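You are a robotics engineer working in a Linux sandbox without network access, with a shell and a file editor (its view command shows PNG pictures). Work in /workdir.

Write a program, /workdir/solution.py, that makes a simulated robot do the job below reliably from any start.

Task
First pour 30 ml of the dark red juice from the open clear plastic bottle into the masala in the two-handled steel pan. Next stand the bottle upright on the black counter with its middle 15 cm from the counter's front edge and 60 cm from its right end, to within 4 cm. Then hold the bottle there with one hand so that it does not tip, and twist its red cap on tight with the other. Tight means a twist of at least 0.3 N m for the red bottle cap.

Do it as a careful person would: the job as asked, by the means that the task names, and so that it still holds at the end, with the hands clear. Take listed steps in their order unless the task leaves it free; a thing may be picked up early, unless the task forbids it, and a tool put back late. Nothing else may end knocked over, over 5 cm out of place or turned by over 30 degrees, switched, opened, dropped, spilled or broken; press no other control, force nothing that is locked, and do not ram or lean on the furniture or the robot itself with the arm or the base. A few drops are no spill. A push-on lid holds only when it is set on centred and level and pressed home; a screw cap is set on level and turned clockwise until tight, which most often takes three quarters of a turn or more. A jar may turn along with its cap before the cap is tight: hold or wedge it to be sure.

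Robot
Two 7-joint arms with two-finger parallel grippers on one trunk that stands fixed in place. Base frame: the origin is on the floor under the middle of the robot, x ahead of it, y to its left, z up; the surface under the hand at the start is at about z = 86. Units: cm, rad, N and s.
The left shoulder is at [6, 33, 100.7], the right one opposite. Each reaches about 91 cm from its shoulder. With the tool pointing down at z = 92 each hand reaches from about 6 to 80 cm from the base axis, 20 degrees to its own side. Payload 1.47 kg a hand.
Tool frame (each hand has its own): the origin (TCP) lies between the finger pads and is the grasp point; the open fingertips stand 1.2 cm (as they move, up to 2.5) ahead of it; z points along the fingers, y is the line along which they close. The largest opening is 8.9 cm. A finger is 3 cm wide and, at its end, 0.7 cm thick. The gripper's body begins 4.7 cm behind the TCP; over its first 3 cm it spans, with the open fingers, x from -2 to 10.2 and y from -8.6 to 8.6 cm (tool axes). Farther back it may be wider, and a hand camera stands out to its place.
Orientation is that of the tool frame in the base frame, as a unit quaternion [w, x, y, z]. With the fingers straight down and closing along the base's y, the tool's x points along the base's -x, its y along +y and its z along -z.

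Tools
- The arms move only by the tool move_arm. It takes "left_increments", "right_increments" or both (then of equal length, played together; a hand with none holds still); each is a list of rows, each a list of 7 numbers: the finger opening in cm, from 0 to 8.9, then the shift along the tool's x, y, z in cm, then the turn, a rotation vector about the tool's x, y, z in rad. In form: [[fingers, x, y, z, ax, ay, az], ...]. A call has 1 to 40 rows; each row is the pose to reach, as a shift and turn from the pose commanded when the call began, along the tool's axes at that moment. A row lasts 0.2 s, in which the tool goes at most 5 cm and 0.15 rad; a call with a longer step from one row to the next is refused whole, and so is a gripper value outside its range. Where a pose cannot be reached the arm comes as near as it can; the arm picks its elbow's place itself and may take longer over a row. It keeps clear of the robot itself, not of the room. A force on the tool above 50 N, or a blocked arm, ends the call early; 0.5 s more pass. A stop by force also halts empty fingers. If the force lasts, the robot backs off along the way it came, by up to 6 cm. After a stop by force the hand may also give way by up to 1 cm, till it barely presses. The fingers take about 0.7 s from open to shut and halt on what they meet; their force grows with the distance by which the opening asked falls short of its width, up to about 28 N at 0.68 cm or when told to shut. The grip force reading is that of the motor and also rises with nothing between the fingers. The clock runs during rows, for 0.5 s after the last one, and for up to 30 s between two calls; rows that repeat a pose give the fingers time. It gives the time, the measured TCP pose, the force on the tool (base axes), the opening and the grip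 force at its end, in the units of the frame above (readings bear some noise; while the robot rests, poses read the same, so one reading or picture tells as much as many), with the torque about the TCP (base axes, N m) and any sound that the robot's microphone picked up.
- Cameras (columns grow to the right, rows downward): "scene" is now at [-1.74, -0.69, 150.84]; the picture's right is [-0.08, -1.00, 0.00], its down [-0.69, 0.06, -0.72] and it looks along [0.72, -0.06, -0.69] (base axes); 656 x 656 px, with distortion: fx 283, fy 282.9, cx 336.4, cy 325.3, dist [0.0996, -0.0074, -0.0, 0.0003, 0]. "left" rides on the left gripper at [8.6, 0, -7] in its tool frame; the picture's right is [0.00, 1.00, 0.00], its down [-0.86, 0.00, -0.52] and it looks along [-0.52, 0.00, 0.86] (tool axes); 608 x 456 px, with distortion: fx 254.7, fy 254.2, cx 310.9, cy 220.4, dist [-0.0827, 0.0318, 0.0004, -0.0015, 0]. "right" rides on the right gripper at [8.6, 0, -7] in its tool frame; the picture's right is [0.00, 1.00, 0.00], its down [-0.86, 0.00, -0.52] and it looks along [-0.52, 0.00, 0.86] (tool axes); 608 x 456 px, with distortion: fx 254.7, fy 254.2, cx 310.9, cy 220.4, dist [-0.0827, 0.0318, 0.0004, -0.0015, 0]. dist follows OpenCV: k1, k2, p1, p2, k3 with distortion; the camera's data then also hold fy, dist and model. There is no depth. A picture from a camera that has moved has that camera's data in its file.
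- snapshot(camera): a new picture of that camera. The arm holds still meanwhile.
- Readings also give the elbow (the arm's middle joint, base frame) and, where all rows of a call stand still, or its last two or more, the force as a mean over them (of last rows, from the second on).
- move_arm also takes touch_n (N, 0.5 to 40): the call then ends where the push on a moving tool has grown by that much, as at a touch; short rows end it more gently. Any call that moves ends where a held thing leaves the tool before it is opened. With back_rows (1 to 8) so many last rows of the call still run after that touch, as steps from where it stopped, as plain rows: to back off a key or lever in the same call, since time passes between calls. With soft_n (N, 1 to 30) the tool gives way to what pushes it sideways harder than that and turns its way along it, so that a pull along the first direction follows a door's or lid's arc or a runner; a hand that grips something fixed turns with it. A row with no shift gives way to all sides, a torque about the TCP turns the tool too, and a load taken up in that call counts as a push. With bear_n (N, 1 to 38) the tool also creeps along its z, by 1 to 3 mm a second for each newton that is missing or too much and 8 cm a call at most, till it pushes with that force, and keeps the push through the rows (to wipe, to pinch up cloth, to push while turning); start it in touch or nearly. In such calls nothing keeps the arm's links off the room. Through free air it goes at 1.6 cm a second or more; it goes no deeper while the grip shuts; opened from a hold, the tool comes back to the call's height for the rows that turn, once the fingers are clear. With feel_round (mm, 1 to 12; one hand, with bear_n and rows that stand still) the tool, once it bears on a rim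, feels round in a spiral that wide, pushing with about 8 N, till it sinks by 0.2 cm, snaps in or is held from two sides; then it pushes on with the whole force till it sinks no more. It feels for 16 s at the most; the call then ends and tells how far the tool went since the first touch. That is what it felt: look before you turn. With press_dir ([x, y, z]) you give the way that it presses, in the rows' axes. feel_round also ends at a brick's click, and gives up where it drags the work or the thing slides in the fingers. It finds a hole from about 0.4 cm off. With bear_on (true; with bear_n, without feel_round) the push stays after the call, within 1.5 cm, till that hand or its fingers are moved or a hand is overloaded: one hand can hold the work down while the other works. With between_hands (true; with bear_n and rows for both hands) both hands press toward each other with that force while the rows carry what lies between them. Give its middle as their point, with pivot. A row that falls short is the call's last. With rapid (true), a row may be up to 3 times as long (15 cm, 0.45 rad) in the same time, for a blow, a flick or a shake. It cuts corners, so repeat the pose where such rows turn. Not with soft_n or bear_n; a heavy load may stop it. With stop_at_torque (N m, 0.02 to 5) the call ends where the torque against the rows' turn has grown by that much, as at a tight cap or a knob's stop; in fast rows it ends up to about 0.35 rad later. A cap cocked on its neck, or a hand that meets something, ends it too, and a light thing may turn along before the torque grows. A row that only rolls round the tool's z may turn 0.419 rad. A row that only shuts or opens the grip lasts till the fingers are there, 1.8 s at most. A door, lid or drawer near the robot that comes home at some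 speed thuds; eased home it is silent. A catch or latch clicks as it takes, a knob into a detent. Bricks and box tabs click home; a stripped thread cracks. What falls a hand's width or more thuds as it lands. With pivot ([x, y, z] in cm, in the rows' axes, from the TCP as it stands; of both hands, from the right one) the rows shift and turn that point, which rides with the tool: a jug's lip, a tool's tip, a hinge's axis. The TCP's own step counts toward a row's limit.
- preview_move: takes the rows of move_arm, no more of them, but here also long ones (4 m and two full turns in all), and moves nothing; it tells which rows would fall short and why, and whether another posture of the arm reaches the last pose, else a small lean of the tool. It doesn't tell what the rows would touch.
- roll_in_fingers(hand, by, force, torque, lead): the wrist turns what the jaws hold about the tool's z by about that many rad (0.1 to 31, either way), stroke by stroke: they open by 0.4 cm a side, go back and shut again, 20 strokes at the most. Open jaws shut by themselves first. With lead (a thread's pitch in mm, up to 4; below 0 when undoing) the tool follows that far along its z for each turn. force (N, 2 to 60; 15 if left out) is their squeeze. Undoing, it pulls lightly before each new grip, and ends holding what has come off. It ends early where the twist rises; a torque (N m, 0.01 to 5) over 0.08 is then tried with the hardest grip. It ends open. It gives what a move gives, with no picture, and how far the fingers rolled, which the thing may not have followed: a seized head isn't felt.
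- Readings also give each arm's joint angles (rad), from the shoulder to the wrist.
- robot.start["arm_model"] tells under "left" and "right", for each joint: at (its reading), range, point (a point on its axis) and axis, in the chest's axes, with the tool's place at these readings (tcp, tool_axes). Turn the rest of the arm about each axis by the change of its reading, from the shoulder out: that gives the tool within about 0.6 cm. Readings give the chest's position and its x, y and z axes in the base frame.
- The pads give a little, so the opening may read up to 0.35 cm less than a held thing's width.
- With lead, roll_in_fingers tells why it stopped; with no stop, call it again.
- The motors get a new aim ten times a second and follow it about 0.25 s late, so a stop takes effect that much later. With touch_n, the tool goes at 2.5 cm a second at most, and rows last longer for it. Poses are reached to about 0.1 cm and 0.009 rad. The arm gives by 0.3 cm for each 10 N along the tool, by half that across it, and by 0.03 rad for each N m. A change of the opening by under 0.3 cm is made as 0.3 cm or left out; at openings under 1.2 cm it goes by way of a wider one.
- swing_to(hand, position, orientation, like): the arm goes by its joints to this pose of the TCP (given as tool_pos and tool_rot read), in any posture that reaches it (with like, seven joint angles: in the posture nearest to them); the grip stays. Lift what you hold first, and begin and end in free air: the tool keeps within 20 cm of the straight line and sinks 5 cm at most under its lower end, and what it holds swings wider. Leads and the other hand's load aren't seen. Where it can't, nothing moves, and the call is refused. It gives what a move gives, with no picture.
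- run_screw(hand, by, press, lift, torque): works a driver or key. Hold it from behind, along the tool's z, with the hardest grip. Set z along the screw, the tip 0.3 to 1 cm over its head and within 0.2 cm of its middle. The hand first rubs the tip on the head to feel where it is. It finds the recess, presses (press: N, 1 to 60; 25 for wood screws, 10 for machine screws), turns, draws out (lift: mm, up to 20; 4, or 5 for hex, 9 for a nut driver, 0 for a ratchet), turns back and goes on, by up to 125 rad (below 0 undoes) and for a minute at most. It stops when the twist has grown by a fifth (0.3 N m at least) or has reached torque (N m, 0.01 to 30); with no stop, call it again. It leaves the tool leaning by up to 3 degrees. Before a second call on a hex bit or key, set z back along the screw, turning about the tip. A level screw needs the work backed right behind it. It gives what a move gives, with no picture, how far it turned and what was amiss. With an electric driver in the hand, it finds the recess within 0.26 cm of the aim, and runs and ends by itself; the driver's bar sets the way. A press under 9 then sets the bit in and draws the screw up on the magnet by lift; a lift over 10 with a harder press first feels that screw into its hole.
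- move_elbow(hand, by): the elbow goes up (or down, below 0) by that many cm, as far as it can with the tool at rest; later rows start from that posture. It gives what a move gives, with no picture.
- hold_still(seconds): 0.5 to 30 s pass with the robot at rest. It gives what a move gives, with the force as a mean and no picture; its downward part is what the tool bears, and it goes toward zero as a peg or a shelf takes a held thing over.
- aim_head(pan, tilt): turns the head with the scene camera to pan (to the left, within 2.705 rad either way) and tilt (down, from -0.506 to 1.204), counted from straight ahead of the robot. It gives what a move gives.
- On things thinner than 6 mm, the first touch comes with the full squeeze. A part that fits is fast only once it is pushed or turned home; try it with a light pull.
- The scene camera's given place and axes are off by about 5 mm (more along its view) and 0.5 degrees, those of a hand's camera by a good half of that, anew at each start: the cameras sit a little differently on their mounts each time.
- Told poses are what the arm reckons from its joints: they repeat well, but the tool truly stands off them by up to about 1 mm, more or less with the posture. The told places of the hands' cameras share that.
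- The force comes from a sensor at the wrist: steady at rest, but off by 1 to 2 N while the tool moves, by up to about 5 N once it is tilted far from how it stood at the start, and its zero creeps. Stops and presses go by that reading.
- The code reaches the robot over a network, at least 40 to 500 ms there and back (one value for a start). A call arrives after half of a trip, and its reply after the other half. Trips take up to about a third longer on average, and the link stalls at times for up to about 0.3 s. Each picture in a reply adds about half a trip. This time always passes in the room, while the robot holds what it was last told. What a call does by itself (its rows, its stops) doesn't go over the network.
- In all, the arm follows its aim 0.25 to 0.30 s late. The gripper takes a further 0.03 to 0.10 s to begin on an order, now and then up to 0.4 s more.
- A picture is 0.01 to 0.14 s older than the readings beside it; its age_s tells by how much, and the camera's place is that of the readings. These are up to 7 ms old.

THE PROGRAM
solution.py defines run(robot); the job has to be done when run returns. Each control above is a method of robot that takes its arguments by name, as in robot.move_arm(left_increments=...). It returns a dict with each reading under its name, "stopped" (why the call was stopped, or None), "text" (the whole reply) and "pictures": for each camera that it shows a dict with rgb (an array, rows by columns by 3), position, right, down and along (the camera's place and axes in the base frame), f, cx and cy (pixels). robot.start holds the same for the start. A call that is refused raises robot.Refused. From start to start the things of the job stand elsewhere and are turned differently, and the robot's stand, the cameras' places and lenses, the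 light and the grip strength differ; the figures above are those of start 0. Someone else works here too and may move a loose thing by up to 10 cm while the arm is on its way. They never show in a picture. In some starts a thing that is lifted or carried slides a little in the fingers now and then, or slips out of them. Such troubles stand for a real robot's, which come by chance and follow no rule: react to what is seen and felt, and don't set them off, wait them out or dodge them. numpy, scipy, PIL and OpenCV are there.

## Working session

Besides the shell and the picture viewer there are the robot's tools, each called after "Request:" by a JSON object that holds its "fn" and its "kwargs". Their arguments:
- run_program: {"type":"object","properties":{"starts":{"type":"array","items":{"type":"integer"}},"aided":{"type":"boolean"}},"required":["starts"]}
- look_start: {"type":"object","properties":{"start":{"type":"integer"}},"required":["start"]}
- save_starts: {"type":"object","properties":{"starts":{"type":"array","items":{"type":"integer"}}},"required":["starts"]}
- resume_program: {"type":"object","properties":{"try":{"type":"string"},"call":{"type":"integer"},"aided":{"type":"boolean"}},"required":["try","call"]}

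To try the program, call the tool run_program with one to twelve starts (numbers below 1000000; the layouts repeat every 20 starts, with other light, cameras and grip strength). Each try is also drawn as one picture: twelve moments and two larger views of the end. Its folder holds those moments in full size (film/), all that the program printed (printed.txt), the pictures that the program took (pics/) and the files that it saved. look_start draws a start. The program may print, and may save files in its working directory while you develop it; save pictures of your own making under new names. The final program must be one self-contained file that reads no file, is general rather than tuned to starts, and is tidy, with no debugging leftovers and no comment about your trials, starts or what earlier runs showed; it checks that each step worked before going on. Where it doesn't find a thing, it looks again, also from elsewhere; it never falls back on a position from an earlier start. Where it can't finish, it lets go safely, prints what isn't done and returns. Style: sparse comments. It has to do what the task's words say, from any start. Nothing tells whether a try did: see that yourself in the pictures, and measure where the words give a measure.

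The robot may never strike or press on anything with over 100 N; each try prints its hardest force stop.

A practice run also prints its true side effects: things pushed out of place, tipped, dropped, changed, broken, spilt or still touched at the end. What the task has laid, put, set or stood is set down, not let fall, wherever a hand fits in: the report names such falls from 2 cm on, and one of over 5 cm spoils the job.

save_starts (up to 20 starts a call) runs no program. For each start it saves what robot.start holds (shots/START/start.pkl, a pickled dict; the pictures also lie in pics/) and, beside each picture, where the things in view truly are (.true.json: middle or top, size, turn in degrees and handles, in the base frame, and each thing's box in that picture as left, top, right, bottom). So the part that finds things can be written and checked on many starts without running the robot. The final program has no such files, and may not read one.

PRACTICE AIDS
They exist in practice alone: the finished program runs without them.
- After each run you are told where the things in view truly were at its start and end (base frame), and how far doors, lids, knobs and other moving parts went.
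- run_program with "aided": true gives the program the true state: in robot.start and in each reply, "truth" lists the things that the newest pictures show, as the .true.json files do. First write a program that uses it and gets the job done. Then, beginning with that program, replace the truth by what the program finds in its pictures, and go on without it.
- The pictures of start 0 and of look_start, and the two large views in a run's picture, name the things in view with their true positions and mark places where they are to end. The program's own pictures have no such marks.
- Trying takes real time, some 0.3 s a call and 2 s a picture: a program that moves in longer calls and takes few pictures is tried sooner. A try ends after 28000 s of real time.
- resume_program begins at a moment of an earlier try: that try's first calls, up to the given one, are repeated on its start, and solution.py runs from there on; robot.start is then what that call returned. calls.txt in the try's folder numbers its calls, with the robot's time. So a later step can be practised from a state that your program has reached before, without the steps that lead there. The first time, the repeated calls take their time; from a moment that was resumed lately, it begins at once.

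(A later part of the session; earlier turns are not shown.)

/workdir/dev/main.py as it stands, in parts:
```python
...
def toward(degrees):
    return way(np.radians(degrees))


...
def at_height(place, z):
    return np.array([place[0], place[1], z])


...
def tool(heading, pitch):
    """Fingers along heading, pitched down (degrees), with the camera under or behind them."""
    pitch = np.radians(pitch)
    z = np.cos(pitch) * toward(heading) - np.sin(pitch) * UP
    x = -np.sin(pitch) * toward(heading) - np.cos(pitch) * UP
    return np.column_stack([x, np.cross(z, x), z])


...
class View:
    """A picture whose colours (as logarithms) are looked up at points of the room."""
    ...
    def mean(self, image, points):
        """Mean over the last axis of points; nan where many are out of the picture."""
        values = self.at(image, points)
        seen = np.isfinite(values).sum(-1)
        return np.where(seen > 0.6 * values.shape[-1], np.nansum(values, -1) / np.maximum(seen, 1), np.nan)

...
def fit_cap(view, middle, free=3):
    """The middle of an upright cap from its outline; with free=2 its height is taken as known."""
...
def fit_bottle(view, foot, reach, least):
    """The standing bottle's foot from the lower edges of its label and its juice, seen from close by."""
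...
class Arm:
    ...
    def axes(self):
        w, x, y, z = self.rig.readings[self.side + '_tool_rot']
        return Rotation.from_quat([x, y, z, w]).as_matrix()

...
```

```bash
cd /workdir/dev; cat > q4.py <<'E'
import sys, glob, json, os, numpy as np
from PIL import Image
from multiprocessing import Pool
import main as M
def load(p):
    d=json.load(open(p)); d['rgb']=np.array(Image.open(p[:-5]+'.png').convert('RGB')); return d
def one(run):
    caps=[]
    for p in sorted(glob.glob(run+'/pics/*_right.json')):
        d=load(p); z=d['position'][2]
        a=d['rgb'].astype(int)[150:440,200:420]; m=(a[...,0]>1.8*a[...,1]+10)&(a[...,0]>70)
        if (abs(z-95.7)<0.5 or abs(z-116)<0.6) and m.sum()>1500:
            ys,xs=np.nonzero(m); caps.append((z,ys.mean(),np.sqrt(m.sum())))
    feet=[]
    for p in sorted(glob.glob(run+'/pics/*_left.json')):
        d=json.load(open(p)); pos=np.array(d['position']); al=np.array(d['along'])
        if abs(pos[2]-89.8)>0.5 or abs(np.degrees(np.arctan2(al[1],al[0]))+70)>1.5: continue
        tcp=pos-M.tool(-70,25)@np.array([8.6,0,-7]); exp=M.at_height(tcp+1.1*M.toward(-70),86)
        f=M.fit_bottle(M.View(load(p)),exp,2.1,0.7)
        if f is not None: feet.append((f-exp)@M.toward(-70))
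    return os.path.basename(run),caps[-1][1]-caps[0][1],caps[-1][2]/caps[0][2],np.ptp(feet),open(run+'/printed.txt').read()
if __name__=='__main__':
    runs=sorted(sum([glob.glob(f'/workdir/runs/{a}*') for a in ('029','030','031','032')],[]))
    res=Pool(2).map(one,runs)
    for n,dy,sc,ptp,txt in res:
        if abs(dy)>4 or abs(sc-1)>0.04 or ptp>0.8: print(n,f'cap dy {dy:.0f}px scale {sc:.2f}  bottle spread {ptp:.1f} cm')
    fin=[float(t.strip().splitlines()[-1].split()[0]) for *_,t in res]
    print(len(fin),min(fin),max(fin),round(np.mean(fin),1),round(np.std(fin),1),'topups',sum(len(t.strip().splitlines())>1 for *_,t in res),'other lines',[l for *_,t in res for l in t.splitlines() if 'ml poured' not in l])
E
python q4.py; cd ..; cmp solution.py dev/main.py && cmp solution.py runs/032_start484801/solution.py && echo unchanged
```

```text
029_start30018 cap dy 12px scale 1.34  bottle spread 0.5 cm
029_start31004 cap dy 7px scale 1.46  bottle spread 0.7 cm
029_start32000 cap dy 9px scale 1.24  bottle spread 0.6 cm
029_start33001 cap dy -3px scale 1.29  bottle spread 0.1 cm
029_start34002 cap dy 12px scale 1.55  bottle spread 0.3 cm
029_start35003 cap dy 14px scale 1.88  bottle spread 0.2 cm
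029_start36005 cap dy 18px scale 1.71  bottle spread 0.7 cm
029_start37006 cap dy 19px scale 1.77  bottle spread 0.7 cm
029_start38007 cap dy 8px scale 1.33  bottle spread 0.4 cm
029_start39008 cap dy 1px scale 1.12  bottle spread 0.2 cm
030_start40009 cap dy 12px scale 1.58  bottle spread 0.3 cm
030_start41010 cap dy 23px scale 1.80  bottle spread 0.3 cm
030_start42011 cap dy 12px scale 1.46  bottle spread 0.1 cm
030_start43012 cap dy -1px scale 0.96  bottle spread 1.0 cm
030_start44013 cap dy -4px scale 1.10  bottle spread 0.3 cm
030_start45014 cap dy 5px scale 1.25  bottle spread 0.2 cm
030_start46015 cap dy 23px scale 1.88  bottle spread 0.1 cm
030_start47016 cap dy 9px scale 1.35  bottle spread 0.3 cm
030_start48017 cap dy 13px scale 1.63  bottle spread 0.3 cm
030_start49019 cap dy 1px scale 1.08  bottle spread 1.8 cm
031_start51200 cap dy -5px scale 1.08  bottle spread 0.4 cm
031_start53402 cap dy 7px scale 1.26  bottle spread 0.2 cm
031_start54503 cap dy 19px scale 1.61  bottle spread 0.6 cm
031_start55604 cap dy -2px scale 1.07  bottle spread 0.2 cm
031_start56705 cap dy -12px scale 0.97  bottle spread 0.2 cm
031_start57806 cap dy -1px scale 1.11  bottle spread 0.9 cm
031_start58907 cap dy 4px scale 1.12  bottle spread 1.0 cm
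031_start60108 cap dy 21px scale 1.93  bottle spread 0.2 cm
031_start62310 cap dy 7px scale 1.47  bottle spread 0.2 cm
031_start63411 cap dy -3px scale 1.07  bottle spread 0.3 cm
032_start282818 cap dy 6px scale 1.01  bottle spread 1.0 cm
032_start484801 cap dy 17px scale 1.38  bottle spread 0.5 cm
032_start70512 cap dy 2px scale 1.12  bottle spread 0.2 cm
032_start71613 cap dy 14px scale 1.55  bottle spread 0.1 cm
032_start72714 cap dy -6px scale 1.10  bottle spread 0.1 cm
032_start73815 cap dy 12px scale 1.32  bottle spread 0.2 cm
032_start76017 cap dy 7px scale 1.58  bottle spread 0.3 cm
032_start77118 cap dy 13px scale 1.40  bottle spread 0.4 cm
032_start78219 cap dy 1px scale 1.21  bottle spread 1.6 cm
44 27.5 33.7 29.8 1.5 topups 3 other lines []
unchanged
```

View /workdir/runs/032_start74916/film.png

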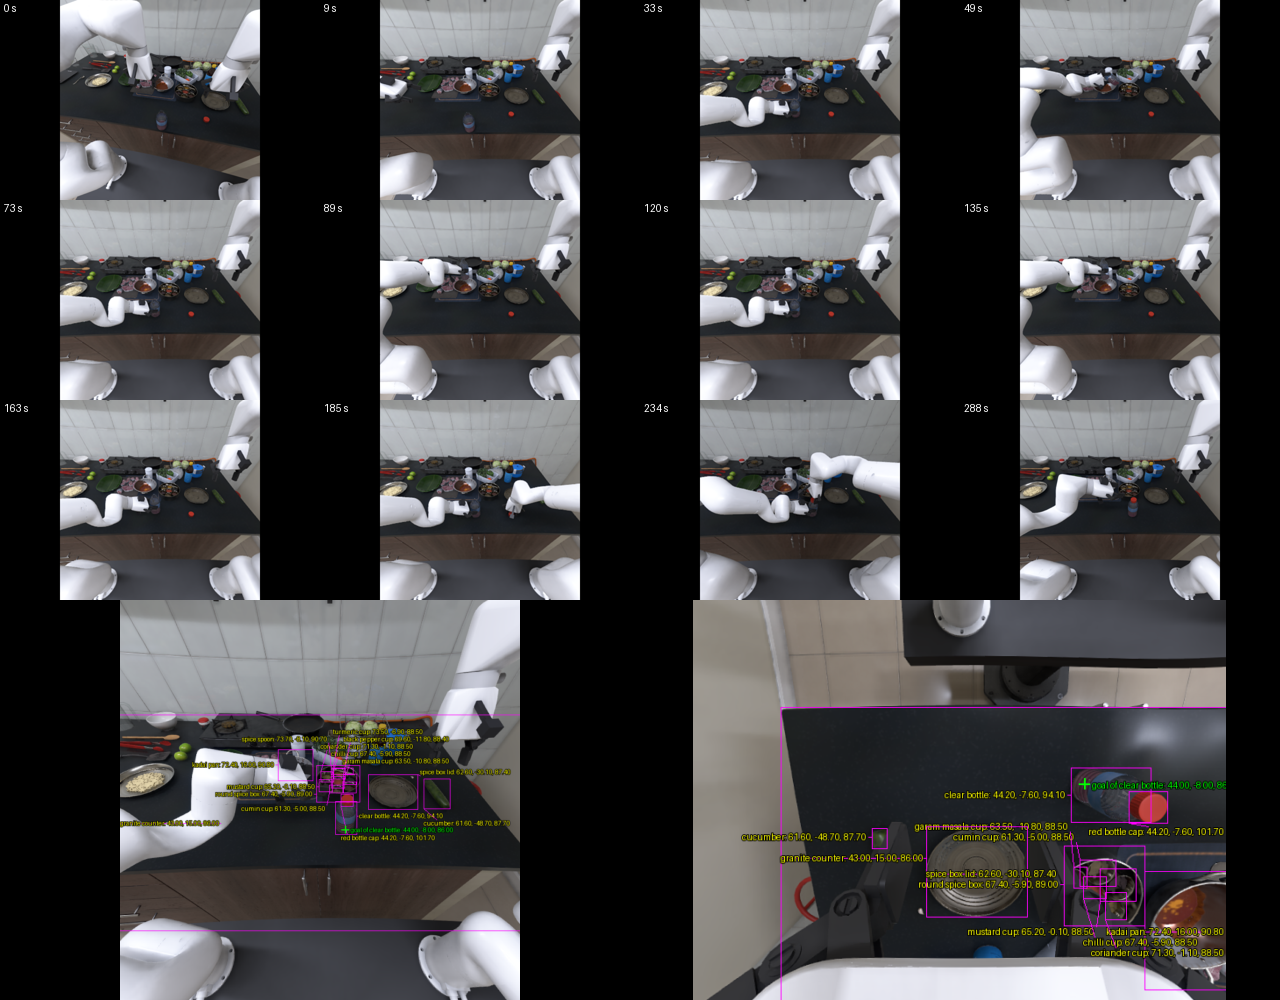

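```bash
cd /workdir/dev; cat > q5.py <<'E'
import glob, json, os, numpy as np
from PIL import Image
from multiprocessing import Pool
import main as M
def load(p):
    d=json.load(open(p)); d['rgb']=np.array(Image.open(p[:-5]+'.png').convert('RGB')); return d
def incam(p):
    v=M.View(load(p))
    guess=v.eye+np.array([0,(-8.6*-0.86+8.8*-0.52),(-8.6*-0.52+8.8*0.86)])@v.axes
    m=M.fit_cap(v,guess)
    return None if m is None else v.axes@(m-v.eye)
def one(run):
    ps=sorted(glob.glob(run+'/pics/*_right.json')); z=[json.load(open(p))['position'][2] for p in ps]
    a=[p for p,h in zip(ps,z) if abs(h-95.7)<0.5][-1]; b=[p for p,h in zip(ps,z) if abs(h-116)<0.6][-1]
    A,B=incam(a),incam(b)
    return os.path.basename(run),(None if A is None or B is None else float(np.linalg.norm(A-B)))
if __name__=='__main__':
    runs=sorted(sum([glob.glob(f'/workdir/runs/{a}*') for a in ('029','030','031','032')],[]))
    res=Pool(2).map(one,runs)
    print(sorted([(round(d,2),n[9:]) for n,d in res if d is not None],reverse=True)[:14],[n for n,d in res if d is None])
E
python q5.py
```

```text
[(0.98, '43012'), (0.96, '56705'), (0.92, '33001'), (0.7, '484801'), (0.46, '282818'), (0.37, '54503'), (0.05, '41010'), (0.04, '74916'), (0.04, '62310'), (0.03, '72714'), (0.03, '57806'), (0.03, '46015'), (0.03, '35003'), (0.02, '77118')] []
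```

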